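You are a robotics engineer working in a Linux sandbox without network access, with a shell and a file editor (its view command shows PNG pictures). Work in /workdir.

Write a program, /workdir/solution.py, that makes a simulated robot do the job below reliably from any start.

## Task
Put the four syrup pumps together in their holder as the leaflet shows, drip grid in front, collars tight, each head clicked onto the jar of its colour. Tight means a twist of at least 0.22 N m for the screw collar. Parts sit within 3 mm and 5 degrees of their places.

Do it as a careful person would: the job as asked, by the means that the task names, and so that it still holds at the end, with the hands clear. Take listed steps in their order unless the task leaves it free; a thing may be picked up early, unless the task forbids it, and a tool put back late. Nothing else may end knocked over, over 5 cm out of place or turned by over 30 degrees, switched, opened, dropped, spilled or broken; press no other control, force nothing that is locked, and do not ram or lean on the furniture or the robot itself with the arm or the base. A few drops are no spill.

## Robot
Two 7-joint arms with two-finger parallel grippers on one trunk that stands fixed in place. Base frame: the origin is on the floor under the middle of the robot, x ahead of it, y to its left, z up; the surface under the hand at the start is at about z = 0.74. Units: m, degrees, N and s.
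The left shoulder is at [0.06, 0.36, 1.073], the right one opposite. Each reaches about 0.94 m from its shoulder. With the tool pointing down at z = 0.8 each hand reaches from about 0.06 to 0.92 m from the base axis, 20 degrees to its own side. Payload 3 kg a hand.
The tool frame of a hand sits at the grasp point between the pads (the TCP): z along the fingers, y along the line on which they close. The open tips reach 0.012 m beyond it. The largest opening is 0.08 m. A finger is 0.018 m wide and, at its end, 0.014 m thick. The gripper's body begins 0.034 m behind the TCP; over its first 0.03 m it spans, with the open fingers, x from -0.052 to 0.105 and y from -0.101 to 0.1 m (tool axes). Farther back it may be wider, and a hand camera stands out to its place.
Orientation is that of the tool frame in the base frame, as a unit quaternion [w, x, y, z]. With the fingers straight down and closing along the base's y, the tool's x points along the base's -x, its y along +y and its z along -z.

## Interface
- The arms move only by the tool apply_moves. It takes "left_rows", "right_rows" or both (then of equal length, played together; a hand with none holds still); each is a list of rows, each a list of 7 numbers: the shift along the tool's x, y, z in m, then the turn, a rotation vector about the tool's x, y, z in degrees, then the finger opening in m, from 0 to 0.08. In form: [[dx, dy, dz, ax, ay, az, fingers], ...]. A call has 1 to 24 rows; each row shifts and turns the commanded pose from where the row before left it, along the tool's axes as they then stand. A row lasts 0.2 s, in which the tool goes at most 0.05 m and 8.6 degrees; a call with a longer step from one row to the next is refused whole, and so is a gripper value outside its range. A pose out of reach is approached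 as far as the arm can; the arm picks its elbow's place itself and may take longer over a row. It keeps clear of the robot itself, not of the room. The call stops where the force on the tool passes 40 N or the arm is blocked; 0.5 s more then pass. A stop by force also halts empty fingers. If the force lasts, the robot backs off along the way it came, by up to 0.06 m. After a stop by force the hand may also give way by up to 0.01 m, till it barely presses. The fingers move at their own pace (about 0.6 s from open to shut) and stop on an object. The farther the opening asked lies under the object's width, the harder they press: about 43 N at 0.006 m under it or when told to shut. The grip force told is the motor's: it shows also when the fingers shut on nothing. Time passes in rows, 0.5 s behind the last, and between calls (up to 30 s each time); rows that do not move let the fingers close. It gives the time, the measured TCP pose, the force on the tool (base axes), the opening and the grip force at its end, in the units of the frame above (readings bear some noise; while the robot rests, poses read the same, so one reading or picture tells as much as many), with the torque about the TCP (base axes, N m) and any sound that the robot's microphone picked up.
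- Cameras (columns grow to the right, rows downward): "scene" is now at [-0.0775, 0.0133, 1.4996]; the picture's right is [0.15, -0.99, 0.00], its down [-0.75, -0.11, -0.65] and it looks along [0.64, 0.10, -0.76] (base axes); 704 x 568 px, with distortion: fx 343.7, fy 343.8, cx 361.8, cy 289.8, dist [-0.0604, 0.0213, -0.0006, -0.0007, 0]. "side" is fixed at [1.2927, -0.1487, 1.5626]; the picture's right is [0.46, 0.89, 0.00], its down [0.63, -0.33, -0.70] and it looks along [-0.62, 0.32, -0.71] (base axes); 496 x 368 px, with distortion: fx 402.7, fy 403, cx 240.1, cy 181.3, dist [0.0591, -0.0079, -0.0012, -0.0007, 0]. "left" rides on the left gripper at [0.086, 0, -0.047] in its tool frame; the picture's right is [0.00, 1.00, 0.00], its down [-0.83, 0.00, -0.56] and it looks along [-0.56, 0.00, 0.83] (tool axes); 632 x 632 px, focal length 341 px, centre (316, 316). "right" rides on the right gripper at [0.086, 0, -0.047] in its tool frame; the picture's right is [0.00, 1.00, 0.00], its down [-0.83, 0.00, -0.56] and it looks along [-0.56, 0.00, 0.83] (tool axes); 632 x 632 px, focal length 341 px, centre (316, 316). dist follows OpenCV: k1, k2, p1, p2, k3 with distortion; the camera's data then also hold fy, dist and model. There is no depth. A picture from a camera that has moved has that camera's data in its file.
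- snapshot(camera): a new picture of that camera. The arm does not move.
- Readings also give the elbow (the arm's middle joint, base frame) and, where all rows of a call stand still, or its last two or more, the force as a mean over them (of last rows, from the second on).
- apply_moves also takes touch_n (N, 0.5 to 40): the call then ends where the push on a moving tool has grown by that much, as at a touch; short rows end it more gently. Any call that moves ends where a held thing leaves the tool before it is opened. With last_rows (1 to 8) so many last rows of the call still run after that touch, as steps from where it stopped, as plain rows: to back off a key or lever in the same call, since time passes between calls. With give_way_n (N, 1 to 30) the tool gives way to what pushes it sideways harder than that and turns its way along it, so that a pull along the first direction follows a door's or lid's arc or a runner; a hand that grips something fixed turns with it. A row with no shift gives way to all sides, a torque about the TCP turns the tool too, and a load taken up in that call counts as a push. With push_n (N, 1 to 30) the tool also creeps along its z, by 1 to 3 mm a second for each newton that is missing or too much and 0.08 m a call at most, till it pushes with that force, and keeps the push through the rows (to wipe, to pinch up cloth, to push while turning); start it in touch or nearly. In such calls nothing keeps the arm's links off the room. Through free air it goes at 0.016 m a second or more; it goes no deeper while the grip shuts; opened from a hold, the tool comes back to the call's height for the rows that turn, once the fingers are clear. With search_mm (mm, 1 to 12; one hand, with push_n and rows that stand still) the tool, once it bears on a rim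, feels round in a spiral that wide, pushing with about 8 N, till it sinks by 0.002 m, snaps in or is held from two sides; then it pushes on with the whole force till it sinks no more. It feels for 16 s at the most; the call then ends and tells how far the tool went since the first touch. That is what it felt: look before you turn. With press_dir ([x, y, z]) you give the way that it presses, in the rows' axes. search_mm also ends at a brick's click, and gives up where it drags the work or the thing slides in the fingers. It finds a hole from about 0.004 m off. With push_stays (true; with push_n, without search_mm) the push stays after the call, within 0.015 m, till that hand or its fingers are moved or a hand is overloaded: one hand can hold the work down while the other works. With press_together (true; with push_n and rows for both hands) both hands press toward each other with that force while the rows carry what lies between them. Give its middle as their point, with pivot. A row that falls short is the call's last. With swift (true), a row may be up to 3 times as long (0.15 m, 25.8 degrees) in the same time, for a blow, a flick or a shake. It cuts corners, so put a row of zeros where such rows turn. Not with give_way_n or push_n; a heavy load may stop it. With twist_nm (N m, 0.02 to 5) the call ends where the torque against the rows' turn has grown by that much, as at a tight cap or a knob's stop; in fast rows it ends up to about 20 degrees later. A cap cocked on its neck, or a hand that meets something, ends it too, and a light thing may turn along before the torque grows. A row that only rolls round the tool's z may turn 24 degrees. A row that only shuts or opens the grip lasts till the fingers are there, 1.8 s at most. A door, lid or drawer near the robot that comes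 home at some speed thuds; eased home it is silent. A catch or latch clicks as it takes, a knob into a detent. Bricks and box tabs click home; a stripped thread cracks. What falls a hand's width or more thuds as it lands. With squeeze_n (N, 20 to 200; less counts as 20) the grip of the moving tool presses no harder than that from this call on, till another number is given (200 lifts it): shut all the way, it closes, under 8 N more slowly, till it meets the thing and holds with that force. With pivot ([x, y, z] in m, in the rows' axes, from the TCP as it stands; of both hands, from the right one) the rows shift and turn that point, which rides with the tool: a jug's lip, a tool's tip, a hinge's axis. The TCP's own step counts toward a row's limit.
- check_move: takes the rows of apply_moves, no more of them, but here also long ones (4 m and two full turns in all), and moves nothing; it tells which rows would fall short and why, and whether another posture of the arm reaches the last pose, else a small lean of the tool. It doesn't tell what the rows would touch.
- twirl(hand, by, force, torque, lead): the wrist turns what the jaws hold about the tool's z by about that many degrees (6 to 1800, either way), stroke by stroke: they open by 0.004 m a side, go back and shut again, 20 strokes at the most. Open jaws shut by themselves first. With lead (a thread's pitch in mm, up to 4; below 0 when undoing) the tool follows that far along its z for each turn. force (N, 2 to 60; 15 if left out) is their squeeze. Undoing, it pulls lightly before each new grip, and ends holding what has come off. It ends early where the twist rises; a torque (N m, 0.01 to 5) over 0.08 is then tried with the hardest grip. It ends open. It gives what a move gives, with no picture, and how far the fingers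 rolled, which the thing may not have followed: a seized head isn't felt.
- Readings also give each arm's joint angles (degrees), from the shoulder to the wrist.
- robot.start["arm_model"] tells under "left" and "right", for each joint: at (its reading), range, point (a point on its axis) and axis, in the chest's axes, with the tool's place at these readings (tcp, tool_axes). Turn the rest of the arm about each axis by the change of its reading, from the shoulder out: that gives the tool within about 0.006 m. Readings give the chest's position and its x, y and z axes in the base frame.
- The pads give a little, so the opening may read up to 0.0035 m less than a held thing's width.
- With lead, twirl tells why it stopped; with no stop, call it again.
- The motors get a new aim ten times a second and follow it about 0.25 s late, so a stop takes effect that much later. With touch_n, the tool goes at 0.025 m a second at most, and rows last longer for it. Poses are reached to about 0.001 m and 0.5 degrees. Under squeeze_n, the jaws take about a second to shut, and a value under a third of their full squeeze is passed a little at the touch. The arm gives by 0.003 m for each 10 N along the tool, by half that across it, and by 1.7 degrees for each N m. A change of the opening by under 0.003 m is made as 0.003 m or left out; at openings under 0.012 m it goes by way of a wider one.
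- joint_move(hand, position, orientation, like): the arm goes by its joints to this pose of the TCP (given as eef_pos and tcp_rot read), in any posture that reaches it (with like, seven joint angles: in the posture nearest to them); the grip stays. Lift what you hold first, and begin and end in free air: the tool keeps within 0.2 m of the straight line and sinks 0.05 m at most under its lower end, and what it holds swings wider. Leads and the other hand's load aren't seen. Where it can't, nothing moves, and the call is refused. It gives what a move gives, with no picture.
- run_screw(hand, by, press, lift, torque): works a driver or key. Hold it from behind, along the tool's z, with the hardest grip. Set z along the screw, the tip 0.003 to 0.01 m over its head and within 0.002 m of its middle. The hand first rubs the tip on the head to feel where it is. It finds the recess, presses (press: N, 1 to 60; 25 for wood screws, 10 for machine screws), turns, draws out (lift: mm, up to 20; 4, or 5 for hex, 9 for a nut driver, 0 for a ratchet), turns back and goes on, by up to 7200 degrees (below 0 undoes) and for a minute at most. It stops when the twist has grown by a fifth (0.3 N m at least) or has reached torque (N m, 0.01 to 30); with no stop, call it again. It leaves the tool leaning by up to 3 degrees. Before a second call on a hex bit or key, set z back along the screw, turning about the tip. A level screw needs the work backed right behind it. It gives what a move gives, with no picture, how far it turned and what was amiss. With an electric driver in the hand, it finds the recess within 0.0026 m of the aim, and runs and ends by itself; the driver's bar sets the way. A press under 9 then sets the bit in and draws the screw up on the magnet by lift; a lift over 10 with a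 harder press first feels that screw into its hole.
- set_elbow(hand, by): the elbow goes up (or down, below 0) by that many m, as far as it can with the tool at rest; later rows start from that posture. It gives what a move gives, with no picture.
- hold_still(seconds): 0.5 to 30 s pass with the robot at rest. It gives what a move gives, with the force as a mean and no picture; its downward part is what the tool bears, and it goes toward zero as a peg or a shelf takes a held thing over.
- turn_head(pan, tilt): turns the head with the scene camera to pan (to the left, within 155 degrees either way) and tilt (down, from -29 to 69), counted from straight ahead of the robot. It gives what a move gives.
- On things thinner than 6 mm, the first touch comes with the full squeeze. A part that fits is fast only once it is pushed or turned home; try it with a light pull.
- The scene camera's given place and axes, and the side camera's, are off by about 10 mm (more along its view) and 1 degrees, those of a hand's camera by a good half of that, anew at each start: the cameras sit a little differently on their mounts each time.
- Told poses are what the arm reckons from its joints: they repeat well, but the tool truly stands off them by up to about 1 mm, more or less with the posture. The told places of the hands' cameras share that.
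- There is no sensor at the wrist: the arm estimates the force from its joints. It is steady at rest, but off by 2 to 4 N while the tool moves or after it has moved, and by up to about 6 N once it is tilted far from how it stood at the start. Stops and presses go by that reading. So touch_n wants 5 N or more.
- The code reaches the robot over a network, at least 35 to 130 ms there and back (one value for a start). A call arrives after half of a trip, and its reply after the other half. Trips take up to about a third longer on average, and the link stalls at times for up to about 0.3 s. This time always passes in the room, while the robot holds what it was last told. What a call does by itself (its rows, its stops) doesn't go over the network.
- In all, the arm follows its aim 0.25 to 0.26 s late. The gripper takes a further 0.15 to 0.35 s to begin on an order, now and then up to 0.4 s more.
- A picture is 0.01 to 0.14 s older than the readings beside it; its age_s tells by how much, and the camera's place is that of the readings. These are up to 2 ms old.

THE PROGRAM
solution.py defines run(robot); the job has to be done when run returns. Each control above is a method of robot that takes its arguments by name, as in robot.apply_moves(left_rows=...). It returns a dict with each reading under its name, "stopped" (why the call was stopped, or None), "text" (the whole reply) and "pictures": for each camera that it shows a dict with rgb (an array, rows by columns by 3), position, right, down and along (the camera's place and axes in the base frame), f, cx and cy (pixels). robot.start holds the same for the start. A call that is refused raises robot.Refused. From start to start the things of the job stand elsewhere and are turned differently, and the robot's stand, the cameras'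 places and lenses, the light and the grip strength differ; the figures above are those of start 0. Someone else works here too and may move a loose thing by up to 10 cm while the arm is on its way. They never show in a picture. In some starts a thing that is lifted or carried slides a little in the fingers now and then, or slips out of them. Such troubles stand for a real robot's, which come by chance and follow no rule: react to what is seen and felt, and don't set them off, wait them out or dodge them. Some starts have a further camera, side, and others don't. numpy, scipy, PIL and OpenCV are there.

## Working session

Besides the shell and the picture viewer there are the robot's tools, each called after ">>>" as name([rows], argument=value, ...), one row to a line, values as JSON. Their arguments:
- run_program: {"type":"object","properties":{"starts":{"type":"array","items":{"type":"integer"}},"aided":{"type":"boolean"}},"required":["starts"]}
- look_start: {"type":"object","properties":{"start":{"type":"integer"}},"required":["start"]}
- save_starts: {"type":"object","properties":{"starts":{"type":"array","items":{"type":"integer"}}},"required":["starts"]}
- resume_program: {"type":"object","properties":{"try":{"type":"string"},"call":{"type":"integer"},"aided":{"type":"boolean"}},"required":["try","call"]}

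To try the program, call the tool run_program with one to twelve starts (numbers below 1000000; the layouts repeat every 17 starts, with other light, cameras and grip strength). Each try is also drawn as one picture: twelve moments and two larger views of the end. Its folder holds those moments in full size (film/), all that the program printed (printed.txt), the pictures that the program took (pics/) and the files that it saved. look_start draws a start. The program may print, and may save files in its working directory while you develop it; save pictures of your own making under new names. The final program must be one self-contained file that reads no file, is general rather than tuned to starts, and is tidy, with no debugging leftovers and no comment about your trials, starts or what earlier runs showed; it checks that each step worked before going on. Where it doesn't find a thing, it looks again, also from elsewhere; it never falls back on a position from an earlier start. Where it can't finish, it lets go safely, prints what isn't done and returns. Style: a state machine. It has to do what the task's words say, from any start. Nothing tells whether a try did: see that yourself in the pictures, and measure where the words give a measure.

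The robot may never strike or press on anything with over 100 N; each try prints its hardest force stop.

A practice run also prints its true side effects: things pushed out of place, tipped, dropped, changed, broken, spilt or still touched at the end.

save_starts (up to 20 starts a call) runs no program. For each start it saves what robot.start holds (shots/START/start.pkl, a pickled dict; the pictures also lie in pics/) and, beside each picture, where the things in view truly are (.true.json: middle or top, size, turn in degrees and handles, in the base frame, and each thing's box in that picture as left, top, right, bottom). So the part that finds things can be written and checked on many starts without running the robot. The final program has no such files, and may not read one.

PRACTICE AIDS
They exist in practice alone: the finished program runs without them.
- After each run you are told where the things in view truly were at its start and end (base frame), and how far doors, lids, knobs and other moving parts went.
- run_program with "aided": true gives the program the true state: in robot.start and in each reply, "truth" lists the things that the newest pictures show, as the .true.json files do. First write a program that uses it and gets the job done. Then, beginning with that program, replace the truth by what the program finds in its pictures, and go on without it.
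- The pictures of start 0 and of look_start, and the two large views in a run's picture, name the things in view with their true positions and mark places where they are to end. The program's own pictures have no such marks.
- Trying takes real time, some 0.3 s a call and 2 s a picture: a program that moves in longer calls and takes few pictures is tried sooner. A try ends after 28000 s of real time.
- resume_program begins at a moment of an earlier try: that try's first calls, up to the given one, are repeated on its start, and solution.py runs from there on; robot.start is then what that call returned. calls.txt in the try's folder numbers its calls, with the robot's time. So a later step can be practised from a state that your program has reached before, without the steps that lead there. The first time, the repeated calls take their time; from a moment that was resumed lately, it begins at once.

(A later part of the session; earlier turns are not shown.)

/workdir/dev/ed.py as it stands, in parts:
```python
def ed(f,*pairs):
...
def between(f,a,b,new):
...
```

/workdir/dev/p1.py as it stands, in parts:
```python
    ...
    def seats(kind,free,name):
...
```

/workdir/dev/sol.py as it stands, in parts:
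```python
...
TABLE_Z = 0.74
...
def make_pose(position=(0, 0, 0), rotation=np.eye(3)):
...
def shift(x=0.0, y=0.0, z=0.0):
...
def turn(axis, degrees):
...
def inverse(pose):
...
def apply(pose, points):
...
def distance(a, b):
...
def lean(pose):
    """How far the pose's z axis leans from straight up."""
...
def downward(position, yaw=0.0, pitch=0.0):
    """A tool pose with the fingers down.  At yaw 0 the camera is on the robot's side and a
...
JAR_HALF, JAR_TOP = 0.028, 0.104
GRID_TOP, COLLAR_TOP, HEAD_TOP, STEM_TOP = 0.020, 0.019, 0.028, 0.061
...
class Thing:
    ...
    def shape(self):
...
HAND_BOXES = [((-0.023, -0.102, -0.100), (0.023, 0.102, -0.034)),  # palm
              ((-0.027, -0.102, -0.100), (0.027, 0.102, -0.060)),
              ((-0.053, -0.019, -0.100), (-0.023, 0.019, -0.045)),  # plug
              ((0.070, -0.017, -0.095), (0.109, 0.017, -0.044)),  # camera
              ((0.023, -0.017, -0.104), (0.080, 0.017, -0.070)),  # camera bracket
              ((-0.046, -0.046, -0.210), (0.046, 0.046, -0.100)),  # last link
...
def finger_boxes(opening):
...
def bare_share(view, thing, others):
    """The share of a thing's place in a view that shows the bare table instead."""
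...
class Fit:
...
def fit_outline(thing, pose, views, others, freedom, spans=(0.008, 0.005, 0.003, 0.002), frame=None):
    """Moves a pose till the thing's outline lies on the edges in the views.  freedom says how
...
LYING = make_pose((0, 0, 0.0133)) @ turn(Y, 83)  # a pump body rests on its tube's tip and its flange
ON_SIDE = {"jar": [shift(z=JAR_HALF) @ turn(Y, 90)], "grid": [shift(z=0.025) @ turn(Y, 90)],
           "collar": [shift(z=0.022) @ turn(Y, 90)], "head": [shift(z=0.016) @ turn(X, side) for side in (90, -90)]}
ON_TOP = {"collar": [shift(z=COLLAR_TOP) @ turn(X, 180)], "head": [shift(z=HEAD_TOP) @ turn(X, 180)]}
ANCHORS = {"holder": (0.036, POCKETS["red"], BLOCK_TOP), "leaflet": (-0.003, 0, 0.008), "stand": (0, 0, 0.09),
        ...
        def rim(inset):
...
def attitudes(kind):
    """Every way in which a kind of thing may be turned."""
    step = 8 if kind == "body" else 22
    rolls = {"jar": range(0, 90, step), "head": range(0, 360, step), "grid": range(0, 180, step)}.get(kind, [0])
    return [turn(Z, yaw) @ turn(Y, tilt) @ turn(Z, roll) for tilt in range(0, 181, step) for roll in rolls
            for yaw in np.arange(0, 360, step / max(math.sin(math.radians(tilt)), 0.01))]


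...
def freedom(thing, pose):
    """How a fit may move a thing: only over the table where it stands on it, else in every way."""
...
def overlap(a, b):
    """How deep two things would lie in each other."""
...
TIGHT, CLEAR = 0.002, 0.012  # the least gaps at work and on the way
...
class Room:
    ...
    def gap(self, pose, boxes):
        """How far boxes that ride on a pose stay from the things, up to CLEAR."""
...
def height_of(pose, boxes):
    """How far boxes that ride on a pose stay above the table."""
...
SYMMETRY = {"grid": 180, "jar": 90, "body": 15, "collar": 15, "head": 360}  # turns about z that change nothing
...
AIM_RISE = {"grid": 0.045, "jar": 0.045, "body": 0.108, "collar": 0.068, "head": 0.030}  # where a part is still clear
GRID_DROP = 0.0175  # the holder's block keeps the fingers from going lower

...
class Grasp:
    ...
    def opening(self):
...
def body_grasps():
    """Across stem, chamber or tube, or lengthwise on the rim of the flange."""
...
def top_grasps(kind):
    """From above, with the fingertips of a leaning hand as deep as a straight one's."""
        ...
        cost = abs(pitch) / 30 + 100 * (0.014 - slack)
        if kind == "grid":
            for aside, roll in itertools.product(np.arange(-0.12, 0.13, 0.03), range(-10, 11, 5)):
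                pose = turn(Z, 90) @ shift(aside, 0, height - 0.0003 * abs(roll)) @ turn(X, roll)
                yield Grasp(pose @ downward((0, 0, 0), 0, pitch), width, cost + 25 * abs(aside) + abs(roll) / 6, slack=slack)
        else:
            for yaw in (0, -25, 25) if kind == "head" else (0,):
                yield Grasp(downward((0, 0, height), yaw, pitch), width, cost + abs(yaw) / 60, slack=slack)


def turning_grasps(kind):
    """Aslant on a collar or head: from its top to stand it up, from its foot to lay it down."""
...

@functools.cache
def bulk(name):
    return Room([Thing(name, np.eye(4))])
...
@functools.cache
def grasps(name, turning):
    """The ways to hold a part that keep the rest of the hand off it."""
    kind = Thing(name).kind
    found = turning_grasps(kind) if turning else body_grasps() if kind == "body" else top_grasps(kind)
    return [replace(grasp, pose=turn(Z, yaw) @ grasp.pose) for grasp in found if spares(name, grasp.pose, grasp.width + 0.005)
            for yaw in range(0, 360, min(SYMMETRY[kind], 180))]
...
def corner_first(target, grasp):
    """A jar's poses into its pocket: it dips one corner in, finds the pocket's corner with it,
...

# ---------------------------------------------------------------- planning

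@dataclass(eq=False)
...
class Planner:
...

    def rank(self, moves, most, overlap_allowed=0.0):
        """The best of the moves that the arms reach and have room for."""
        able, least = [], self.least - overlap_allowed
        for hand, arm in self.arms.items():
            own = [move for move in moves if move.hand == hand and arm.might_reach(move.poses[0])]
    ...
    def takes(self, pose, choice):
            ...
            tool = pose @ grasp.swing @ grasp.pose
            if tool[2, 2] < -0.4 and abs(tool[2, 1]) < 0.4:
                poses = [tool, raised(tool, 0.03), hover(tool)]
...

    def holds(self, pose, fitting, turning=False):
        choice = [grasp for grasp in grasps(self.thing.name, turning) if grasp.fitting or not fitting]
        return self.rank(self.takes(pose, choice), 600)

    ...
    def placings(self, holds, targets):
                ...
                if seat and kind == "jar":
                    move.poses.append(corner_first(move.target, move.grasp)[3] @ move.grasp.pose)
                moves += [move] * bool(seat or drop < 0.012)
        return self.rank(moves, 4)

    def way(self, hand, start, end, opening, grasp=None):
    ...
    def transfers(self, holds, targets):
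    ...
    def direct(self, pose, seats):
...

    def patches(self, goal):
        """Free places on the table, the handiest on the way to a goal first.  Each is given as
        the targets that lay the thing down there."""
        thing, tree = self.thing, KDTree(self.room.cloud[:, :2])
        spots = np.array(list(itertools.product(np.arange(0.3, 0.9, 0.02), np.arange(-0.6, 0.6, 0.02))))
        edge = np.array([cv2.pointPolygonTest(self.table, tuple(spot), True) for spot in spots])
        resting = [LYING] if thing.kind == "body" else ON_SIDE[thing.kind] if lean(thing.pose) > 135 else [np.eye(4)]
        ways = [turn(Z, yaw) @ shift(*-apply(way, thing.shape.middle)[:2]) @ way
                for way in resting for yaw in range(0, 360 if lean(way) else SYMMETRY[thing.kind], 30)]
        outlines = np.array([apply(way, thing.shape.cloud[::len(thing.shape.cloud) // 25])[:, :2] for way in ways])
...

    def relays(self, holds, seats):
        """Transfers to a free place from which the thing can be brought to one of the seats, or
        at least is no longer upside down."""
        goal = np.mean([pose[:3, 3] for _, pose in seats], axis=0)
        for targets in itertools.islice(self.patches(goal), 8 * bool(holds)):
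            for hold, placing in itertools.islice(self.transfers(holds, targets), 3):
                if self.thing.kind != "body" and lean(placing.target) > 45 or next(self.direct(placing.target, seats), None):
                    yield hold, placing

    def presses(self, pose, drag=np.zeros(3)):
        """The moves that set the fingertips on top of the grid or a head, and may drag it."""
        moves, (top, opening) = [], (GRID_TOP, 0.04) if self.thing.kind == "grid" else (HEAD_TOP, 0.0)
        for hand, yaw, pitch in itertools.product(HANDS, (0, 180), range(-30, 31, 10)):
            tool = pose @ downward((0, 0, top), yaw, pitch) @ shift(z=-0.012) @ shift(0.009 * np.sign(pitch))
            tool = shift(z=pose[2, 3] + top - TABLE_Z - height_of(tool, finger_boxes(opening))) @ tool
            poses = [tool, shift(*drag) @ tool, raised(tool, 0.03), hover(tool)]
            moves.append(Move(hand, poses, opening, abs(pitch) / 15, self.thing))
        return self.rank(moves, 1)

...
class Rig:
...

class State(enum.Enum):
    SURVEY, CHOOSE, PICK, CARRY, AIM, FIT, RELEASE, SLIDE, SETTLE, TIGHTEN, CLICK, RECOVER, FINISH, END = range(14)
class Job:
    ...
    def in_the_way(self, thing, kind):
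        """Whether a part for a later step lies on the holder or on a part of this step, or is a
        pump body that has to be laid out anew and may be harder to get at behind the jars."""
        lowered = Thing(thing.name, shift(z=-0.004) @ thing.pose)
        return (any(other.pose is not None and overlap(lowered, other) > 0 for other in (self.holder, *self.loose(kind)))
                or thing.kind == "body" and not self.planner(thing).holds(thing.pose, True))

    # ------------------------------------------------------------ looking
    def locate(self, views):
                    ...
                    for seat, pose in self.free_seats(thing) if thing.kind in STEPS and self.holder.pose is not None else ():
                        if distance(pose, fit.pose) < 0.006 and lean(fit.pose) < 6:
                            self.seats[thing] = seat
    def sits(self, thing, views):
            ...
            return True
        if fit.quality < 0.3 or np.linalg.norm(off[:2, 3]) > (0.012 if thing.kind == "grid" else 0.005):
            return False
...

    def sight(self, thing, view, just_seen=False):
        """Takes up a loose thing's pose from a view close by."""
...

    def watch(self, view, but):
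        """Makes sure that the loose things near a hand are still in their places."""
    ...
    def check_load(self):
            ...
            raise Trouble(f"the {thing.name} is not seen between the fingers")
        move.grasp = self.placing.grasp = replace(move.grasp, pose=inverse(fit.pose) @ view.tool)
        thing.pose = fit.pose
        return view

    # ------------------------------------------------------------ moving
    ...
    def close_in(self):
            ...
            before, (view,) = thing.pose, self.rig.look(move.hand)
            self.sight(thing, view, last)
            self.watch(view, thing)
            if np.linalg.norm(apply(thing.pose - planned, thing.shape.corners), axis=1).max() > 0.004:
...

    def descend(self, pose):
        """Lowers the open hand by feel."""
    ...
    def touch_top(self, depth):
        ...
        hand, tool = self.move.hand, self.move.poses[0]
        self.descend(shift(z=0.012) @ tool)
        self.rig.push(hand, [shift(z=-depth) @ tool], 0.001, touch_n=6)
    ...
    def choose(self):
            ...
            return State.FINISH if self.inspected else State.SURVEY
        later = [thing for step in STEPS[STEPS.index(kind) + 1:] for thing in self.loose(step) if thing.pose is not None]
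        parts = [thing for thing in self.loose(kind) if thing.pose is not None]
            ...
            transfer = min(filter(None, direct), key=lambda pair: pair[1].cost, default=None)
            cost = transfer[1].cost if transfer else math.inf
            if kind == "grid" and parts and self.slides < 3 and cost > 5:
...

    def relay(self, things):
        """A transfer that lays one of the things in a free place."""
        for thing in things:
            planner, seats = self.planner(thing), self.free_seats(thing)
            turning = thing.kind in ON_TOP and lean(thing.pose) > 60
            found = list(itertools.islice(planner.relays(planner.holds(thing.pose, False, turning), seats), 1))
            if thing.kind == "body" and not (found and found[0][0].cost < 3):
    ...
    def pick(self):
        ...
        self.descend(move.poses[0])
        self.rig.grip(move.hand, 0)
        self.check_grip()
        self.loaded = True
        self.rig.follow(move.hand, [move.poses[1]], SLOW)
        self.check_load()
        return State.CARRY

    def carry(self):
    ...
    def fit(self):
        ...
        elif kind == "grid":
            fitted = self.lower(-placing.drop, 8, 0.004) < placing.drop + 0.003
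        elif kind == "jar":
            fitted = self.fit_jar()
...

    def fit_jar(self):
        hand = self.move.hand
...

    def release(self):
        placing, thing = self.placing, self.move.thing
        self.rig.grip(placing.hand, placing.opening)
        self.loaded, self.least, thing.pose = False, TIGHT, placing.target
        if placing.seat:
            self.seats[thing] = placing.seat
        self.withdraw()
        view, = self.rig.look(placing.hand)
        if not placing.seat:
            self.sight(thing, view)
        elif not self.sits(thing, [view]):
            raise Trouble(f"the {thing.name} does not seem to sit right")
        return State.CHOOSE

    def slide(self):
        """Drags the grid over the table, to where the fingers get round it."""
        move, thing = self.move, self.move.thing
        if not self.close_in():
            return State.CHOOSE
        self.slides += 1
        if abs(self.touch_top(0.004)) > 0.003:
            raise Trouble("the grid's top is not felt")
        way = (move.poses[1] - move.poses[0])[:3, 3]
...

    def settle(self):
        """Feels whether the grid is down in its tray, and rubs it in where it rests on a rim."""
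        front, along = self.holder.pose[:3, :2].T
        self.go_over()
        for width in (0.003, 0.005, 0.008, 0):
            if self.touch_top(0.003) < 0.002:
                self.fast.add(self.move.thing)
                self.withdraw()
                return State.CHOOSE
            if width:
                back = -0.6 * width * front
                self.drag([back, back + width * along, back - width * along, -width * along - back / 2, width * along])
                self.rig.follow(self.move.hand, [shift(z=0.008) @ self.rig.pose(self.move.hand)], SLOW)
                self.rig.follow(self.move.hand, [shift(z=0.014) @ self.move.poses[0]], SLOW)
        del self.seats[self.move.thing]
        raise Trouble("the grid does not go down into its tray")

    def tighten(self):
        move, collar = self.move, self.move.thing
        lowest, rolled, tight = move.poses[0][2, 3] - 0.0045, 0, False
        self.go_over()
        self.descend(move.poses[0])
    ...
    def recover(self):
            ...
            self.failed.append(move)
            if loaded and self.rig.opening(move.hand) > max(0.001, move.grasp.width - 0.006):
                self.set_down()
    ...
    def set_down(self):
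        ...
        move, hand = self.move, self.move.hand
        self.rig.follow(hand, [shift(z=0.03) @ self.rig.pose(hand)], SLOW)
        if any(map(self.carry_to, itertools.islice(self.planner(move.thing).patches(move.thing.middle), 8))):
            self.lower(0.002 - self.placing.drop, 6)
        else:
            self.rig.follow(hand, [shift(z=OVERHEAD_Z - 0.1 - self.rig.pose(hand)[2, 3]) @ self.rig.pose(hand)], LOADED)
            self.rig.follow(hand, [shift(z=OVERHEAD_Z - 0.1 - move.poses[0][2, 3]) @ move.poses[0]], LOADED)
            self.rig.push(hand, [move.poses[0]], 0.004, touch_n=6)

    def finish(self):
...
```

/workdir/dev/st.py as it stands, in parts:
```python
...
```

```bash
cd /workdir/dev; cat ed.py; cat > e1.py <<'E'
from ed import *
ed('d','''ON_TOP = {"collar": [shift(z=COLLAR_TOP) @ turn(X, 180)], "head": [shift(z=HEAD_TOP) @ turn(X, 180)]}''',
'''ON_TOP = {kind: [shift(z=top) @ turn(X, 180)] for kind, top in (("jar", JAR_TOP), ("collar", COLLAR_TOP), ("head", HEAD_TOP))}''',
'''    step = 8 if kind == "body" else 22
    rolls = {"jar": range(0, 90, step), "head": range(0, 360, step), "grid": range(0, 180, step)}.get(kind, [0])
''','''    if kind == "grid":
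        return [turn(Z, yaw) @ turn(X, tilt) @ turn(Y, roll)
                for yaw in range(0, 180, 4) for tilt in range(-16, 17, 4) for roll in (-30, 0, 30)]
    step = 8 if kind == "body" else 22
    rolls = {"jar": range(0, 90, step), "head": range(0, 360, step)}.get(kind, [0])
''')
between('e','def turning_grasps(kind):','@functools.cache\ndef bulk','''def side_grasps(kind):
    """Across a part from any side, to take it however it lies.  The slanting ones can turn it over."""
    sites = {"jar": ((0.056, 0.004, 0.084, 90), (0.031, 0.089, JAR_TOP, 15)), "collar": ((0.044, 0, 0.0175, 15),),
             "head": ((0.032, 0, 0.025, 15),)}  # width, from and to which height, step of the turn about the axis
    pitches = [sign * pitch for sign in (-1, 1) for pitch in (*range(30, 60, 5), 60, 75, 90, 105, 120, 125, 130, 135, 150, 170)]
    for width, low, high, step in sites[kind]:
        crest = np.outer(np.arange(low, high, 0.001), Z)
        for along, back, pitch in itertools.product(np.linspace(low, high, 7), (0, 0.003, 0.006, 0.009), pitches):
            pose = downward((0, 0, along), 0, pitch) @ shift(z=-back)
            held = np.sum((abs(apply(inverse(pose), crest) - 0.003 * Z) < 0.008).all(1))  # mm of it between the pads
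            for yaw in range(0, SYMMETRY[kind], step) if held >= 6 else ():
                yield Grasp(turn(Z, yaw) @ pose, width, 8 / held + abs(abs(pitch) % 90 - 45) / 45 + (high > 0.1), False)


''')
ed('e','''def grasps(name, turning):''','''def grasps(name, tumbled):''',
'''    found = turning_grasps(kind) if turning else body_grasps() if kind == "body" else top_grasps(kind)
''','''    found = body_grasps() if kind == "body" else [*top_grasps(kind), *(side_grasps(kind) if tumbled else ())]
''',
'''GRID_DROP = 0.0175  #''','''GRID_DROP = 0.0185  #''',
'''# ---------------------------------------------------------------- planning
''','''def end_first(target, grasp, front):
    """The grid's poses into its tray: it dips one end in beside the block and slides that to the
    tray's end, so that the other end drops clear of its rim."""
    side, hinge = math.copysign(1, -grasp.pose[1, 3]), make_pose(grasp.pose[:3, 3])
    tilt = math.degrees((GRID_DROP + 0.002) / (0.165 + abs(grasp.pose[1, 3])))
    steps = ((3, -8, 45), (3, -8, 33), (-1, -8, 33), (-1, -8, 1000 * GRID_DROP), (0, -6, 1000 * GRID_DROP),
             (0, 16, 1000 * GRID_DROP))  # mm to the front, toward the low end and up
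    return [shift(*(ahead * front + side * along * target[:3, 1] + up * Z) / 1000) @ target
            @ hinge @ turn(X, -side * tilt) @ inverse(hinge) for ahead, along, up in steps]


def stances(kind):
    """The ways in which a kind of part can be laid down, in groups, the handiest first."""
    return [[LYING]] if kind == "body" else [[np.eye(4)], ON_SIDE[kind], ON_TOP[kind]] if kind in ON_TOP else [[np.eye(4)]]


# ---------------------------------------------------------------- planning
''',
'''    def rank(self, moves, most, overlap_allowed=0.0):
        """The best of the moves that the arms reach and have room for."""
        able, least = [], self.least - overlap_allowed
''','''    def rank(self, moves, most, leeway=0.0):
        """The best of the moves that the arms reach and have room for, or lack only the leeway."""
        able, least = [], self.least - leeway
''',
'''            if tool[2, 2] < -0.4 and abs(tool[2, 1]) < 0.4:''','''            if tool[2, 2] < -0.4 and abs(tool[2, 1]) < (0.72 if self.thing.kind == "jar" else 0.4):''',
'''    def holds(self, pose, fitting, turning=False):
        choice = [grasp for grasp in grasps(self.thing.name, turning) if grasp.fitting or not fitting]
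''','''    def holds(self, pose, fitting):
        tumbled = not fitting and self.thing.kind in ON_TOP and lean(pose) > 20
        choice = [grasp for grasp in grasps(self.thing.name, tumbled) if grasp.fitting or not fitting]
''',
'''                    move.poses.append(corner_first(move.target, move.grasp)[3] @ move.grasp.pose)
''','''                    move.poses.append(corner_first(move.target, move.grasp)[3] @ move.grasp.pose)
                elif seat == "tray":
                    move.poses += [step @ move.grasp.pose for step in end_first(move.target, move.grasp, pose[:3, 0])[3::2]]
''',
'''    def patches(self, goal):
        """Free places on the table, the handiest on the way to a goal first.  Each is given as
        the targets that lay the thing down there."""
''','''    def patches(self, goal, stance):
        """Free places on the table, the handiest on the way to a goal first.  Each is given as
        the targets that lay the thing down there in a stance."""
''',
'''        resting = [LYING] if thing.kind == "body" else ON_SIDE[thing.kind] if lean(thing.pose) > 135 else [np.eye(4)]
''','','for way in resting for yaw','for way in stance for yaw')
between('e','    def relays(self, holds, seats):','    def presses(self','''    def relays(self, holds, seats):
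        """Transfers to a free place from which the thing can be brought to one of the seats or,
        if it has tumbled, at least into a handier stance."""
        goal, handier = np.mean([pose[:3, 3] for _, pose in seats], axis=0), None
        for stance in stances(self.thing.kind)[:1 + round(lean(self.thing.pose) / 90 + 0.25)]:
            for targets in itertools.islice(self.patches(goal, stance), 8 * bool(holds)):
                for hold, placing in itertools.islice(self.transfers(holds, targets), 3):
                    onward = self.transfers(self.holds(placing.target, not handier), handier or seats)
                    if next(onward, None):
                        yield hold, placing
            handier = next(self.patches(goal, stance), None)

    def widest(self, tool, opening):
        """How far the fingers have room to open, from an opening that they have room for."""
        return max(min(opening + more, 0.08) for more in (0, 0.005, 0.01, 0.014)
                   if not more or self.room.gap(tool, finger_boxes(opening + more)) > TIGHT)

''')
ed('g','''        if fit.quality < 0.3 or np.linalg.norm(off[:2, 3]) > (0.012 if thing.kind == "grid" else 0.005):''',
'''        if fit.quality < 0.3 or np.linalg.norm(off[:2, 3]) > seat_play(thing):''',
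'''                        if distance(pose, fit.pose) < 0.006 and lean(fit.pose) < 6:''',
'''                        if distance(pose, fit.pose) < seat_play(thing) and lean(fit.pose) < (12 if seat == "tray" else 6):''',
'''class State(enum.Enum):''','''def seat_play(thing):
    """How far from its seat a part may be and yet be brought home without lifting it."""
    return 0.025 if thing.kind == "grid" else 0.0055


class State(enum.Enum):''',
'''        """Whether a part for a later step lies on the holder or on a part of this step, or is a
        pump body that has to be laid out anew and may be harder to get at behind the jars."""
        lowered = Thing(thing.name, shift(z=-0.004) @ thing.pose)
        return (any(other.pose is not None and overlap(lowered, other) > 0 for other in (self.holder, *self.loose(kind)))
                or thing.kind == "body" and not self.planner(thing).holds(thing.pose, True))
''','''        """Whether a part lies on the holder or on a part of this step, or is a pump body that has
        to be laid out anew and may be harder to get at behind the jars."""
        lowered = Thing(thing.name, shift(z=-0.004) @ thing.pose)
        under = [other for other in self.known(thing) if other is self.holder or other in self.loose(kind)]
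        return (any(overlap(lowered, other) > 0 for other in under)
                or thing.kind == "body" and not self.planner(thing).holds(thing.pose, True))
''',
'''        move.grasp = self.placing.grasp = replace(move.grasp, pose=inverse(fit.pose) @ view.tool)
        thing.pose = fit.pose
        return view
''','''        if thing.kind != "grid":  # seen end on, it shows its tilt too poorly
            move.grasp = self.placing.grasp = replace(move.grasp, pose=inverse(fit.pose) @ view.tool)
        thing.pose = view.tool @ inverse(move.grasp.pose)
        return view

    def clings(self, view):
        """Whether the part that was let go has come along with one of the fingers."""
        thing, grasp = self.move.thing, self.move.grasp
        poses = [view.tool @ shift(y=side * (view.opening - grasp.width) / 2) @ inverse(grasp.pose) for side in (-1, 1)]
        return any(fit_outline(thing, pose, [view], self.known(thing), (0.002, 0.002, 0.002, 2, 2, 2)).quality > 0.55
                   for pose in poses)
''')
between('g','''        later = [thing for step in STEPS[STEPS.index(kind) + 1:]''','''            cost = transfer[1].cost if transfer else math.inf''','''        waiting = [thing for step in STEPS[STEPS.index(kind):] for thing in self.loose(step) if thing.pose is not None]
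        parts = [thing for thing in waiting if thing.kind == kind]
        blocking = [thing for thing in waiting if self.in_the_way(thing, kind)]
        transfer = self.direct(thing for thing in blocking if thing in parts) or self.relay(blocking)
        if not transfer:
            transfer = self.direct(parts)
''')
ed('g','''    def relay(self, things):
''','''    def direct(self, things):
        """The easiest transfer that brings one of the things to its seat."""
        found = [next(self.planner(thing).direct(thing.pose, self.free_seats(thing)), None) for thing in things]
        return min(filter(None, found), key=lambda pair: pair[1].cost, default=None)

    def relay(self, things):
''',
'''            turning = thing.kind in ON_TOP and lean(thing.pose) > 60
''','','planner.holds(thing.pose, False, turning)','planner.holds(thing.pose, False)',
'''        self.rig.grip(move.hand, 0)
        self.check_grip()
        self.loaded = True
        self.rig.follow(move.hand, [move.poses[1]], SLOW)
        self.check_load()
        return State.CARRY
''','''        self.take_hold()
        self.rig.follow(move.hand, [move.poses[1]], SLOW)
        self.check_load()
        return State.CARRY
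''',
'''    def descend(self, pose):''','''    def take_hold(self):
        """Shuts the fingers, at first only a little too far, in case one of them meets something fixed."""
        self.rig.grip(self.move.hand, max(0, self.move.grasp.width - 0.008))
        self.check_grip()
        self.loaded, self.rig.fingers[self.move.hand] = True, 0

    def descend(self, pose):''',
'''            fitted = self.lower(-placing.drop, 8, 0.004) < placing.drop + 0.003
''','''            fitted = self.fit_grid()
''',
'''    def fit_jar(self):''','''    def fit_grid(self):
        hand, grasp = self.move.hand, self.move.grasp
        poses = [pose @ grasp.pose for pose in end_first(self.placing.target, grasp, self.holder.pose[:3, 0])]
        self.rig.follow(hand, poses[:1], SLOW)
        return not self.rig.push(hand, poses[1:-1], 0.003, touch_n=18) and self.rig.push(hand, poses[-1:], 0.001, touch_n=7)

    def fit_jar(self):''')
between('g','    def release(self):','    def slide(self):','''    def release(self):
        placing, thing, hand = self.placing, self.move.thing, self.move.hand
        widest = self.planner(thing).widest(self.rig.pose(hand), placing.opening)
        self.rig.grip(hand, widest if placing.seat else placing.opening)
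        self.loaded, self.least, thing.pose = False, TIGHT, placing.target
        if placing.seat:
            self.seats[thing] = placing.seat
        self.withdraw()
        view, = self.rig.look(hand)
        if self.misses < 4 and self.clings(view):
            self.misses += 1
            self.seats.pop(thing, None)
            self.fast.discard(thing)
            self.take_hold()
            return State.AIM
        if not placing.seat:
            self.sight(thing, view)
        elif not self.sits(thing, [view]):
            raise Trouble(f"the {thing.name} does not seem to sit right")
        return State.CHOOSE

''')
between('g','    def settle(self):','    def tighten(self):','''    def settle(self):
        """Feels whether the grid is down in its tray, and rubs it in where it rests on a rim."""
        grid, hand, (front, along) = self.move.thing, self.move.hand, self.holder.pose[:3, :2].T
        seat = self.seat_pose("grid", "tray")
        home = (seat - grid.pose)[:3, 3] * (1, 1, 0) - 0.003 * front
        self.go_over()
        for width in (0.005, 0.01, 0.016, 0):
            if self.touch_top(0.003) < 0.002:
                self.fast.add(grid)
                grid.pose = seat
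                self.withdraw()
                return State.CHOOSE
            if width:
                self.drag([home, home + width * along, home - width * along, home])
                self.rig.follow(hand, [shift(z=0.008) @ self.rig.pose(hand)], SLOW)
                self.rig.follow(hand, [shift(z=0.018) @ self.move.poses[0]], SLOW)
                home = -0.003 * front
        del self.seats[grid]
        raise Trouble("the grid does not go down into its tray")

''')
ed('g','''            if loaded and self.rig.opening(move.hand) > max(0.001, move.grasp.width - 0.006):''','''            if loaded and self.rig.opening(move.hand) > 0.001:''',
'''        self.rig.follow(hand, [shift(z=0.03) @ self.rig.pose(hand)], SLOW)
        if any(map(self.carry_to, itertools.islice(self.planner(move.thing).patches(move.thing.middle), 8))):
            self.lower(0.002 - self.placing.drop, 6)
''','''        self.rig.follow(hand, [shift(z=0.03) @ self.rig.pose(hand)], SLOW)
        sag = 0.025 * (abs(self.rig.opening(hand) - move.grasp.width) > 0.004)  # it has slid on to a thinner place
        move.grasp = replace(move.grasp, pose=move.grasp.pose @ shift(*sag * self.rig.pose(hand)[2, :3]))
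        patches = (itertools.islice(self.planner(move.thing).patches(move.thing.middle, stance), 8)
                   for stance in stances(move.thing.kind))
        if any(map(self.carry_to, itertools.chain.from_iterable(patches))):
            self.lower(0.002 + sag - self.placing.drop, 6)
''',
'''        self.descend(shift(z=0.012) @ tool)''','''        self.descend(shift(z=0.016) @ tool)''')
E
python e1.py; cat off.py | head -20; cat p1.py
```

```text
def ed(f,*pairs):
    import glob
    p=glob.glob('/workdir/src/%s_*.py'%f)[0]; s=open(p).read()
    for a,b in zip(pairs[::2],pairs[1::2]):
        assert s.count(a)==1,(s.count(a),a[:80]); s=s.replace(a,b)
    open(p,'w').write(s)
def between(f,a,b,new):
    import glob
    p=glob.glob('/workdir/src/%s_*.py'%f)[0]; s=open(p).read(); assert s.count(a)==1,(s.count(a),a); i=s.index(a); j=s.index(b,i+1) if b else len(s)
    open(p,'w').write(s[:i]+new+s[j:])
import sys,glob,pickle,time,json,importlib,os
sys.path.insert(0,'/workdir/dev')
import numpy as np, cv2
from data import views as rawviews, sheet, truth
src=''.join(open(f).read() for f in sorted(glob.glob('/workdir/src/?_*.py')))
open('/workdir/dev/sol.py','w').write(src)
from sol import *
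import sol
def qpose(st,h): return make_pose(st[h+'_eef_pos'],Rotation.from_quat(st[h+'_tcp_rot'],scalar_first=True).as_matrix())
def loadviews(s,cal=True):
    L=rawviews(f'/workdir/ds/s{s}.pkl'); mounts={}
    V=[View(p,p['hand'],qpose(p['state'],p['hand']),p['state'][p['hand']+'_opening'],mounts) for p in L]
    if cal:
        if os.path.exists(f'/workdir/ds/m{s}.pkl'): mounts.update(pickle.load(open(f'/workdir/ds/m{s}.pkl','rb')))
        else:
            c,r=pickle.load(open(f'/workdir/ds/c{s}.pkl','rb'))
            for i in (0,1): mounts[V[i].hand]=inverse(V[i].told)@make_pose(c[i],r[i])
        for v in V: v.update()
    return V,mounts
COL={'straw':'red','pinea':'yellow','mint ':'green','grape':'purple'}
from off import *
np.set_printoptions(precision=3,suppress=True,linewidth=170)
def world(s):
    st=pickle.load(open(f'../shots/{s}/start.pkl','rb')); chest=make_pose(st['chest position'],np.transpose(st['chest axes']))
    arms={h:Arm(st['arm_model'][h],chest) for h in HANDS}
    return arms,[Thing(n,p) for n,p in pickle.load(open(f'../ds/w{s}.pkl','rb'))],pickle.load(open(f'../ds/tab{s}.pkl','rb'))
def desc(m):
    t=m.poses[0]; return '%s lean%.0f roll%.0f c%.1f'%(m.hand[0],180-lean(t),np.degrees(np.arcsin(t[2,1])),m.cost)
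if __name__=='__main__':
  for s in map(int,sys.argv[1:]):
    arms,K,tab=world(s); H=K[0]; t0=time.time(); out=[]
    def seats(kind,free,name):
        if kind=='grid': return [('tray',H.pose@shift(TRAY_MIDDLE,0,FLOOR))]
        return [(f,H.pose@shift(0,POCKETS[f],SEAT_Z[kind])) for f in free if kind in('body','collar') or name.startswith(f)]
    G=[k for k in K if k.kind=='grid'][0]
    def relay(t,S):
        P=Planner(arms,K,tab,t); r=next(P.relays(P.holds(t.pose,False),S),None)
        if t.kind=='body' and (not r or r[0].cost>3):
            q=next(P.relays(P.pinches(),S),None)
            if q and (not r or q[0].cost<r[0].cost): r=q
        return r
    def rd(r): return '[%s at%s%s]'%(desc(r[0]),(r[0].grasp.pose[:3,3]*1e3).round().astype(int),' skew%.0f gap%.1f'%(angle(r[0].grasp.swing,np.eye(4)),1e3*min(Room([k for k in K if k is not r[0].thing]).gap(p,HAND_BOXES+finger_boxes(r[0].opening)) for p in r[0].poses)))
    for b in [k for k in K if k.kind=='body']:
        low=Thing('body',shift(z=-0.004)@b.pose)
        loc=apply(inverse(H.pose)@b.pose,b.shape.cloud)
        if overlap(low,G)>0 or ((loc[:,0]>-0.04)&(loc[:,0]<0.104)&(abs(loc[:,1])<0.183)).any() or not Planner(arms,K,tab,b).holds(b.pose,True):
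            r=relay(b,seats('body',FLAVOURS,'body'))
            if r: b.pose=r[1].target; out.append('aside'+rd(r))
            else: out.append('ASIDE FAIL %s'%b.middle)
    for kind in SYMMETRY:
        free=list(FLAVOURS); todo=[k for k in K if k.kind==kind]; out.append('|'+kind); n=0
        while todo and n<9:
            r=None; n+=1
            for t in todo:
                r=next(Planner(arms,K,tab,t).direct(t.pose,seats(kind,free,t.name)),None)
                if r: break
            if kind=='grid' and (not r or r[1].cost>5.5) and n==1:
                q=Planner(arms,K,tab,t).slides(seats(kind,free,t.name))
                if q: d=(q[0].poses[1]-q[0].poses[0])[:3,3]; out.append('SLIDE%s'%d); t.pose=shift(*d)@t.pose; continue
            if r:
                t.pose=r[1].target; todo.remove(t); free=[f for f in free if f!=r[1].seat]; out.append('%.1f'%r[1].cost+(rd(r) if kind=='grid' else ''))
                if kind=='collar': t.pose=shift(z=-0.006)@t.pose
                continue
            for t in todo:
                r=relay(t,seats(kind,free,t.name))
                if r: break
            if r: t.pose=r[1].target; out.append('RELAY'+rd(r))
            else: out.append('FAIL %s'%[t.middle for t in todo]); break
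    print(s,*out,'t %.0f'%(time.time()-t0),flush=True)
```

```bash
cd /workdir/dev; cat > e2.py <<'E'
from ed import *
between('g','    def sight(self, thing, view, just_seen=False):','    def watch(self','''    def sight(self, thing, view):
        """Whether a view close by shows a loose thing about in its place.  Notes where exactly."""
        fit = fit_outline(thing, thing.pose, [view], self.known(thing), np.array(freedom(thing, thing.pose)) / 3)
        if fit.quality > 0.35:
            thing.pose = fit.pose
        return fit.quality > 0.35

''')
ed('g','''            self.sight(thing, view, last)
''','''            if not self.sight(thing, view) and (not last or bare_share(view, thing, self.known(thing)) > 0.4):
                raise Trouble(f"the {thing.name} is no longer where it was")
''')
between('g','''        if self.misses < 4 and self.clings(view):''','    def slide(self):','''        if self.sits(thing, [view]) if placing.seat else self.sight(thing, view):
            return State.CHOOSE
        if self.misses > 3 or not self.clings(view):
            raise Trouble(f"the {thing.name} is not where it was put")
        self.misses += 1
        self.seats.pop(thing, None)
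        self.fast.discard(thing)
        self.take_hold()
        return State.AIM

''')
ed('g','''        return any(fit_outline(thing, pose, [view], self.known(thing), (0.002, 0.002, 0.002, 2, 2, 2)).quality > 0.55
                   for pose in poses)
''','''        fits = [fit_outline(thing, pose, [view], self.known(thing), (0.002, 0.002, 0.002, 2, 2, 2)) for pose in poses]
        return any(fit.quality > 0.5 and fit.count > 20 for fit in fits)
''')
E
python e2.py; grep -n "CHOOSE" -A1 ../runs/028_start12/log.txt | grep plan | awk '{print $1,$3,$4,$5,$6}' | cut -d- -f2- | tr '\n' ';'
cat > p6.py <<'E'
# chain of plans for tumbled parts: p6.py run call kind n seed
from st import *
def chain(j,t):
    out=[]
    for step in range(5):
        t0=time.process_time(); j.move=None; j.least=TIGHT
        tr=j.direct([t]) or j.relay([t])
        if not tr: out.append('FAIL(%.0fs)'%(time.process_time()-t0)); return out
        m,p=tr; out.append('%s lean%.0f->%.0f c%.1f drop%.0f %s(%.0fs)'%(m.hand[0],180-lean(m.poses[0]),180-lean(p.poses[0]),p.cost,p.drop*1e3,p.seat or 'L%.0f'%lean(p.target),time.process_time()-t0))
        if p.seat: return out
        t.pose=p.target
    return out
if __name__=='__main__':
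    run,call,kind,n,seed=sys.argv[1],int(sys.argv[2]),sys.argv[3],int(sys.argv[4]),int(sys.argv[5]); R=np.random.default_rng(seed)
    for i in range(n):
        j=state(run,call,'choose'); t=j.loose(kind)[0]; old=t.pose
        ways=[w for s in stances(kind)[1:] for w in s] or stances(kind)[0]
        while True:
            sh=R.uniform(); xy=old[:2,3]*sh+j.holder.pose[:2,3]*(1-sh)+R.normal(size=2)*0.05
            t.pose=shift(*xy,TABLE_Z)@turn(Z,R.uniform(0,360))@ways[R.integers(len(ways))]
            if all(overlap(t,o)<-0.001 for o in j.known(t)): break
        print(xy.round(2),'L%.0f gap%.0f'%(lean(t.pose),1e3*KDTree(j.planner(t).room.cloud).query(apply(t.pose,t.shape.cloud))[0].min()),*chain(j,t),sep=' | ',flush=True)
E
python - <<'E'
from p6 import *
for run,call,name in (('28.9',327,'green jar'),('28.10',213,'yellow jar')):
    j=state(run,call,'choose'); t=next(t for t in j.things if t.name==name); print(*chain(j,t),sep=' | ')
E
```

```text
37 PICK right body [;61 SLIDE left grid [0.731;76 PICK left grid [0.754;99 SETTLE right grid [0.585;111 PICK left red jar;139 PICK left yellow jar;167 PICK left purple jar;192 PICK left green jar;217 PICK right body [;243 PICK right body [;268 PICK right body [0.47;292 PICK right body [;318 PICK left collar [;345 TIGHTEN right collar [0.656;354 PICK left collar [;378 TIGHTEN right collar [0.657;387 PICK left collar [;413 TIGHTEN left collar [0.656;421 PICK left collar [;445 TIGHTEN left collar [0.654;453 PICK left green head;480 PICK left red head;508 PICK left yellow head;541 PICK left purple head;l lean16->90 c5.9 drop0 L0(4s) | l lean0->0 c0.2 drop0 green(0s)
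l lean18->90 c5.0 drop0 L0(5s) | l lean0->0 c0.1 drop0 yellow(0s)
```

```bash
cd /workdir/dev; (timeout 280 python p6.py 28.12 167 jar 6 1 > /tmp/j.txt; timeout 280 python p6.py 28.12 354 collar 6 1 > /tmp/c.txt) & timeout 560 python p6.py 28.12 480 head 8 1 > /tmp/h.txt; wait; cat /tmp/j.txt /tmp/c.txt /tmp/h.txt
```

```text
[0.73 0.27] | L180 gap5 | l lean45->45 c2.2 drop0 L90(5s) | r lean50->40 c3.0 drop0 green(0s)
[0.71 0.27] | L90 gap2 | l lean15->75 c3.2 drop0 L0(1s) | r lean0->0 c0.2 drop0 green(0s)
[0.88 0.48] | L180 gap26 | l lean45->45 c3.0 drop0 L90(3s) | l lean0->90 c4.5 drop0 L0(1s) | l lean0->0 c0.3 drop0 green(0s)
[0.75 0.33] | L180 gap27 | l lean45->45 c1.8 drop0 L90(2s) | r lean50->40 c3.0 drop0 green(0s)
[0.74 0.32] | L90 gap23 | FAIL(1s)
[0.74 0.49] | L180 gap8 | l lean45->45 c3.0 drop0 L90(2s) | l lean50->40 c5.1 drop0 green(0s)
[ 0.46 -0.3 ] | L90 gap7 | r lean33->60 c8.8 drop7 L0(4s) | l lean0->0 c0.7 drop0 green(2s)
[ 0.63 -0.06] | L90 gap4 | FAIL(7s)
[ 0.57 -0.1 ] | L180 gap44 | l lean30->60 c5.6 drop2 L90(13s) | r lean50->40 c4.4 drop0 red(0s)
[ 0.62 -0.17] | L180 gap2 | l lean55->35 c7.1 drop0 L90(13s) | l lean50->40 c4.7 drop0 red(0s)
[ 0.61 -0.14] | L180 gap7 | l lean30->60 c5.9 drop2 L90(13s) | r lean50->40 c4.4 drop0 red(0s)
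[ 0.6  -0.17] | L180 gap17 | l lean30->60 c5.5 drop2 L90(12s) | r lean50->40 c2.8 drop0 red(0s)
[0.36 0.27] | L90 gap171 | FAIL(20s)
[0.63 0.35] | L90 gap3 | FAIL(15s)
[0.49 0.27] | L180 gap51 | l lean30->30 c1.3 drop0 L180(11s) | l lean30->30 c1.2 drop0 L180(18s) | l lean30->30 c1.2 drop0 L180(19s) | l lean30->30 c1.2 drop0 L180(19s) | l lean30->30 c1.2 drop0 L180(18s)
[0.49 0.35] | L180 gap33 | l lean30->30 c1.2 drop0 L180(18s) | l lean45->45 c1.3 drop0 L180(19s) | l lean45->45 c1.3 drop0 L180(18s) | l lean45->45 c1.3 drop0 L180(21s) | l lean45->45 c1.3 drop0 L180(21s)
[0.53 0.31] | L180 gap9 | r lean30->30 c1.5 drop0 L180(22s) | l lean30->30 c1.2 drop0 L180(19s) | l lean30->30 c1.2 drop0 L180(19s) | l lean30->30 c1.2 drop0 L180(19s) | l lean30->30 c1.2 drop0 L180(19s)
[0.51 0.42] | L180 gap22 | l lean45->45 c1.3 drop0 L180(9s) | l lean45->45 c1.2 drop0 L180(19s) | l lean45->45 c1.2 drop0 L180(19s) | l lean45->45 c1.2 drop0 L180(19s) | l lean45->45 c1.2 drop0 L180(19s)
[0.52 0.3 ] | L180 gap22 | r lean30->30 c1.6 drop0 L180(30s) | l lean45->45 c1.3 drop0 L180(21s) | l lean45->45 c1.3 drop0 L180(21s) | l lean45->45 c1.3 drop0 L180(21s) | l lean45->45 c1.3 drop0 L180(21s)
```

```bash
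cd /workdir/dev; cat > p7.py <<'E'
from st import *
import collections
j=state('28.12',480,'choose'); t=j.loose('head')[0]; G=grasps(t.name,True); print(len(G))
for roll in (90,102):
    t.pose=shift(0.45,0.3,TABLE_Z+0.016)@turn(Z,100)@turn(X,90)@turn(Z,90-roll); p=j.planner(t)
    print('spout z',apply(t.pose,(0.059,0,0.02))[2])
    tk=[m for m in p.takes(t.pose,G) if m.hand=='left']; C=collections.Counter()
    for m in tk:
        g=m.grasp.pose; pitch=round(180-lean(g)); h=height_of(m.poses[0],HAND_BOXES+finger_boxes(m.opening))
        if h>0.002 and pitch<80: C[pitch,round(np.degrees(np.arcsin(m.poses[0][2,1])))]+=1
    print(sorted(C.items()))
    H=p.holds(t.pose,False); print(len(H),collections.Counter(round(180-lean(m.grasp.pose)) for m in H))
    for m in H:
        if 180-lean(m.grasp.pose)<80: print(round(180-lean(m.grasp.pose)),m.grasp.pose[:3,3]*1e3,m.cost,'h up %.3f'%height_of(shift(z=TABLE_Z)@m.grasp.pose,HAND_BOXES+finger_boxes(0.042))); break
E
python p7.py; python - <<'E'
import json,glob
for l in open('/workdir/runs/025_start7/log.txt'):
    if 'find purple head' in l or 'sight purple head' in l: print(l.strip()[:150])
E
```

```text
20646
spout z 0.756
[((45, 0), 1), ((50, 0), 4), ((55, 0), 6), ((60, 0), 16), ((75, 0), 32)]
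352 Counter({90: 104, 105: 99, 75: 50, 130: 22, 135: 22, 120: 21, 60: 10, 125: 10, 55: 8, 50: 5, 45: 1})
60 [0.     5.1962 7.1667] 1.1163270729659263 h up -0.065
spout z 0.7437332102417522
[((35, 3), 1), ((40, 3), 4), ((45, 3), 4), ((50, 3), 4), ((55, 3), 4), ((60, -3), 4), ((60, 3), 4), ((75, -12), 4), ((75, -3), 9), ((75, 3), 9), ((75, 12), 4)]
402 Counter({90: 108, 105: 100, 75: 56, 120: 35, 130: 28, 135: 26, 125: 24, 60: 9, 55: 8, 50: 8})
55 [-1.2721  4.7474  7.6081] 1.2301179034374417 h up -0.056
470   # sight purple head q0.96 n132 [0.4 0.1 0. ] [ 0.   0.  -0.2]
474   # sight purple head q0.98 n121 [-0.1 -0.  -0. ] [0.  0.  0.2]
521   # find purple head [(0.65, 0.858, 0.338, 0.74, 0)]
593   # sight purple head q0.87 n132 [ 0.9 -0.4  0. ] [ 0.   0.  -1.1]
597   # sight purple head q0.69 n118 [ 1.2 -0.6 -0. ] [ 0.   0.  -0.8]
700   # find purple head [(0.64, 0.475, -0.207, 0.74, 0)]
737   # find purple head [(0.63, 0.475, -0.207, 0.74, 0)]
774   # find purple head [(0.62, 0.475, -0.207, 0.74, 0)]
829   # find purple head [(0.66, 0.475, -0.207, 0.74, 0)]
866   # find purple head [(0.65, 0.475, -0.207, 0.74, 0)]
903   # find purple head [(0.64, 0.475, -0.207, 0.74, 0)]
953   # find purple head [(0.68, 0.475, -0.207, 0.74, 0)]
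990   # find purple head [(0.65, 0.475, -0.207, 0.74, 0)]
1027   # find purple head [(0.65, 0.475, -0.207, 0.74, 0)]
1075   # find purple head [(0.66, 0.475, -0.207, 0.74, 0)]
1112   # find purple head [(0.65, 0.475, -0.207, 0.74, 0)]
1149   # find purple head [(0.65, 0.475, -0.207, 0.74, 0)]
1199   # find purple head [(0.67, 0.475, -0.207, 0.74, 0)]
1236   # find purple head [(0.66, 0.475, -0.207, 0.74, 0)]
1273   # find purple head [(0.65, 0.475, -0.207, 0.74, 0)]
1326   # find purple head [(0.68, 0.475, -0.207, 0.74, 0)]
1363   # find purple head [(0.67, 0.475, -0.207, 0.74, 0)]
1400   # find purple head [(0.65, 0.475, -0.207, 0.74, 0)]
1446   # find purple head [(0.68, 0.475, -0.207, 0.74, 0)]
1483   # find purple head [(0.66, 0.475, -0.207, 0.74, 0)]
1520   # find purple head [(0.64, 0.475, -0.207, 0.74, 0)]
1573   # find purple head [(0.66, 0.475, -0.207, 0.74, 0)]
1610   # find purple head [(0.65, 0.475, -0.207, 0.74, 0)]
1647   # find purple head [(0.65, 0.475, -0.207, 0.74, 0)]
1693   # find purple head [(0.65, 0.475, -0.207, 0.74, 0)]
1730   # find purple head [(0.64, 0.475, -0.207, 0.74, 0)]
1767   # find purple head [(0.64, 0.475, -0.207, 0.74, 0)]
1820   # find purple head [(0.67, 0.475, -0.207, 0.74, 0)]
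1857   # find purple head [(0.65, 0.475, -0.207, 0.74, 0)]
1894   # find purple head [(0.65, 0.475, -0.207, 0.74, 0)]
1940   # find purple head [(0.67, 0.475, -0.207, 0.74, 0)]
1977   # find purple head [(0.66, 0.475, -0.207, 0.74, 0)]
2014   # find purple head [(0.65, 0.475, -0.207, 0.74, 0)]
2067   # find purple head [(0.67, 0.475, -0.207, 0.74, 0)]
2104   # find purple head [(0.65, 0.475, -0.207, 0.74, 0)]
2141   # find purple head [(0.64, 0.475, -0.207, 0.74, 0)]
2194   # find purple head [(0.67, 0.475, -0.207, 0.74, 0)]
2231   # find purple head [(0.65, 0.475, -0.207, 0.74, 0)]
2268   # find purple head [(0.65, 0.475, -0.207, 0.74, 0)]
2314   # find purple head [(0.68, 0.475, -0.207, 0.74, 0)]
2351   # find purple head [(0.66, 0.475, -0.207, 0.74, 0)]
2388   # find purple head [(0.64, 0.475, -0.207, 0.74, 0)]
2434   # find purple head [(0.68, 0.475, -0.207, 0.74, 0)]
2471   # find purple head [(0.65, 0.475, -0.207, 0.74, 0)]
2508   # find purple head [(0.64, 0.475, -0.207, 0.74, 0)]
2561   # find purple head [(0.69, 0.475, -0.207, 0.74, 0)]
2598   # find purple head [(0.67, 0.475, -0.207, 0.74, 0)]
2635   # find purple head [(0.65, 0.476, -0.207, 0.74, 0)]
2688   # find purple head [(0.67, 0.475, -0.207, 0.74, 0)]
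2725   # find purple head [(0.65, 0.475, -0.207, 0.74, 0)]
2762   # find purple head [(0.64, 0.475, -0.207, 0.74, 0)]
2808   # find purple head [(0.65, 0.475, -0.207, 0.74, 0)]
2845   # find purple head [(0.64, 0.475, -0.207, 0.74, 0)]
2882   # find purple head [(0.63, 0.475, -0.207, 0.74, 0)]
2928   # find purple head [(0.67, 0.475, -0.207, 0.74, 0)]
2965   # find purple head [(0.66, 0.475, -0.207, 0.74, 0)]
3002   # find purple head [(0.65, 0.475, -0.207, 0.74, 0)]
3055   # find purple head [(0.67, 0.475, -0.207, 0.74, 0)]
3092   # find purple head [(0.66, 0.475, -0.207, 0.74, 0)]
3129   # find purple head [(0.65, 0.475, -0.207, 0.74, 0)]
3175   # find purple head [(0.66, 0.475, -0.207, 0.74, 0)]
3212   # find purple head [(0.65, 0.475, -0.207, 0.74, 0)]
3249   # find purple head [(0.64, 0.475, -0.207, 0.74, 0)]
3302   # find purple head [(0.68, 0.475, -0.207, 0.74, 0)]
3339   # find purple head [(0.66, 0.475, -0.207, 0.74, 0)]
3376   # find purple head [(0.65, 0.475, -0.207, 0.74, 0)]
3429   # find purple head [(0.68, 0.475, -0.207, 0.74, 0)]
3466   # find purple head [(0.65, 0.475, -0.207, 0.74, 0)]
3503   # find purple head [(0.64, 0.475, -0.207, 0.74, 0)]
3556   # find purple head [(0.69, 0.475, -0.207, 0.74, 0)]
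3593   # find purple head [(0.66, 0.475, -0.207, 0.74, 0)]
3630   # find purple head [(0.65, 0.475, -0.207, 0.74, 0)]
3683   # find purple head [(0.67, 0.475, -0.207, 0.74, 0)]
3720   # find purple head [(0.66, 0.475, -0.207, 0.74, 0)]
3757   # find purple head [(0.65, 0.475, -0.207, 0.74, 0)]
3810   # find purple head [(0.68, 0.475, -0.207, 0.74, 0)]
3847   # find purple head [(0.66, 0.475, -0.207, 0.74, 0)]
3884   # find purple head [(0.66, 0.475, -0.207, 0.74, 0)]
3937   # find purple head [(0.68, 0.475, -0.207, 0.74, 0)]
3974   # find purple head [(0.66, 0.475, -0.207, 0.74, 0)]
4011   # find purple head [(0.64, 0.475, -0.207, 0.74, 0)]
```

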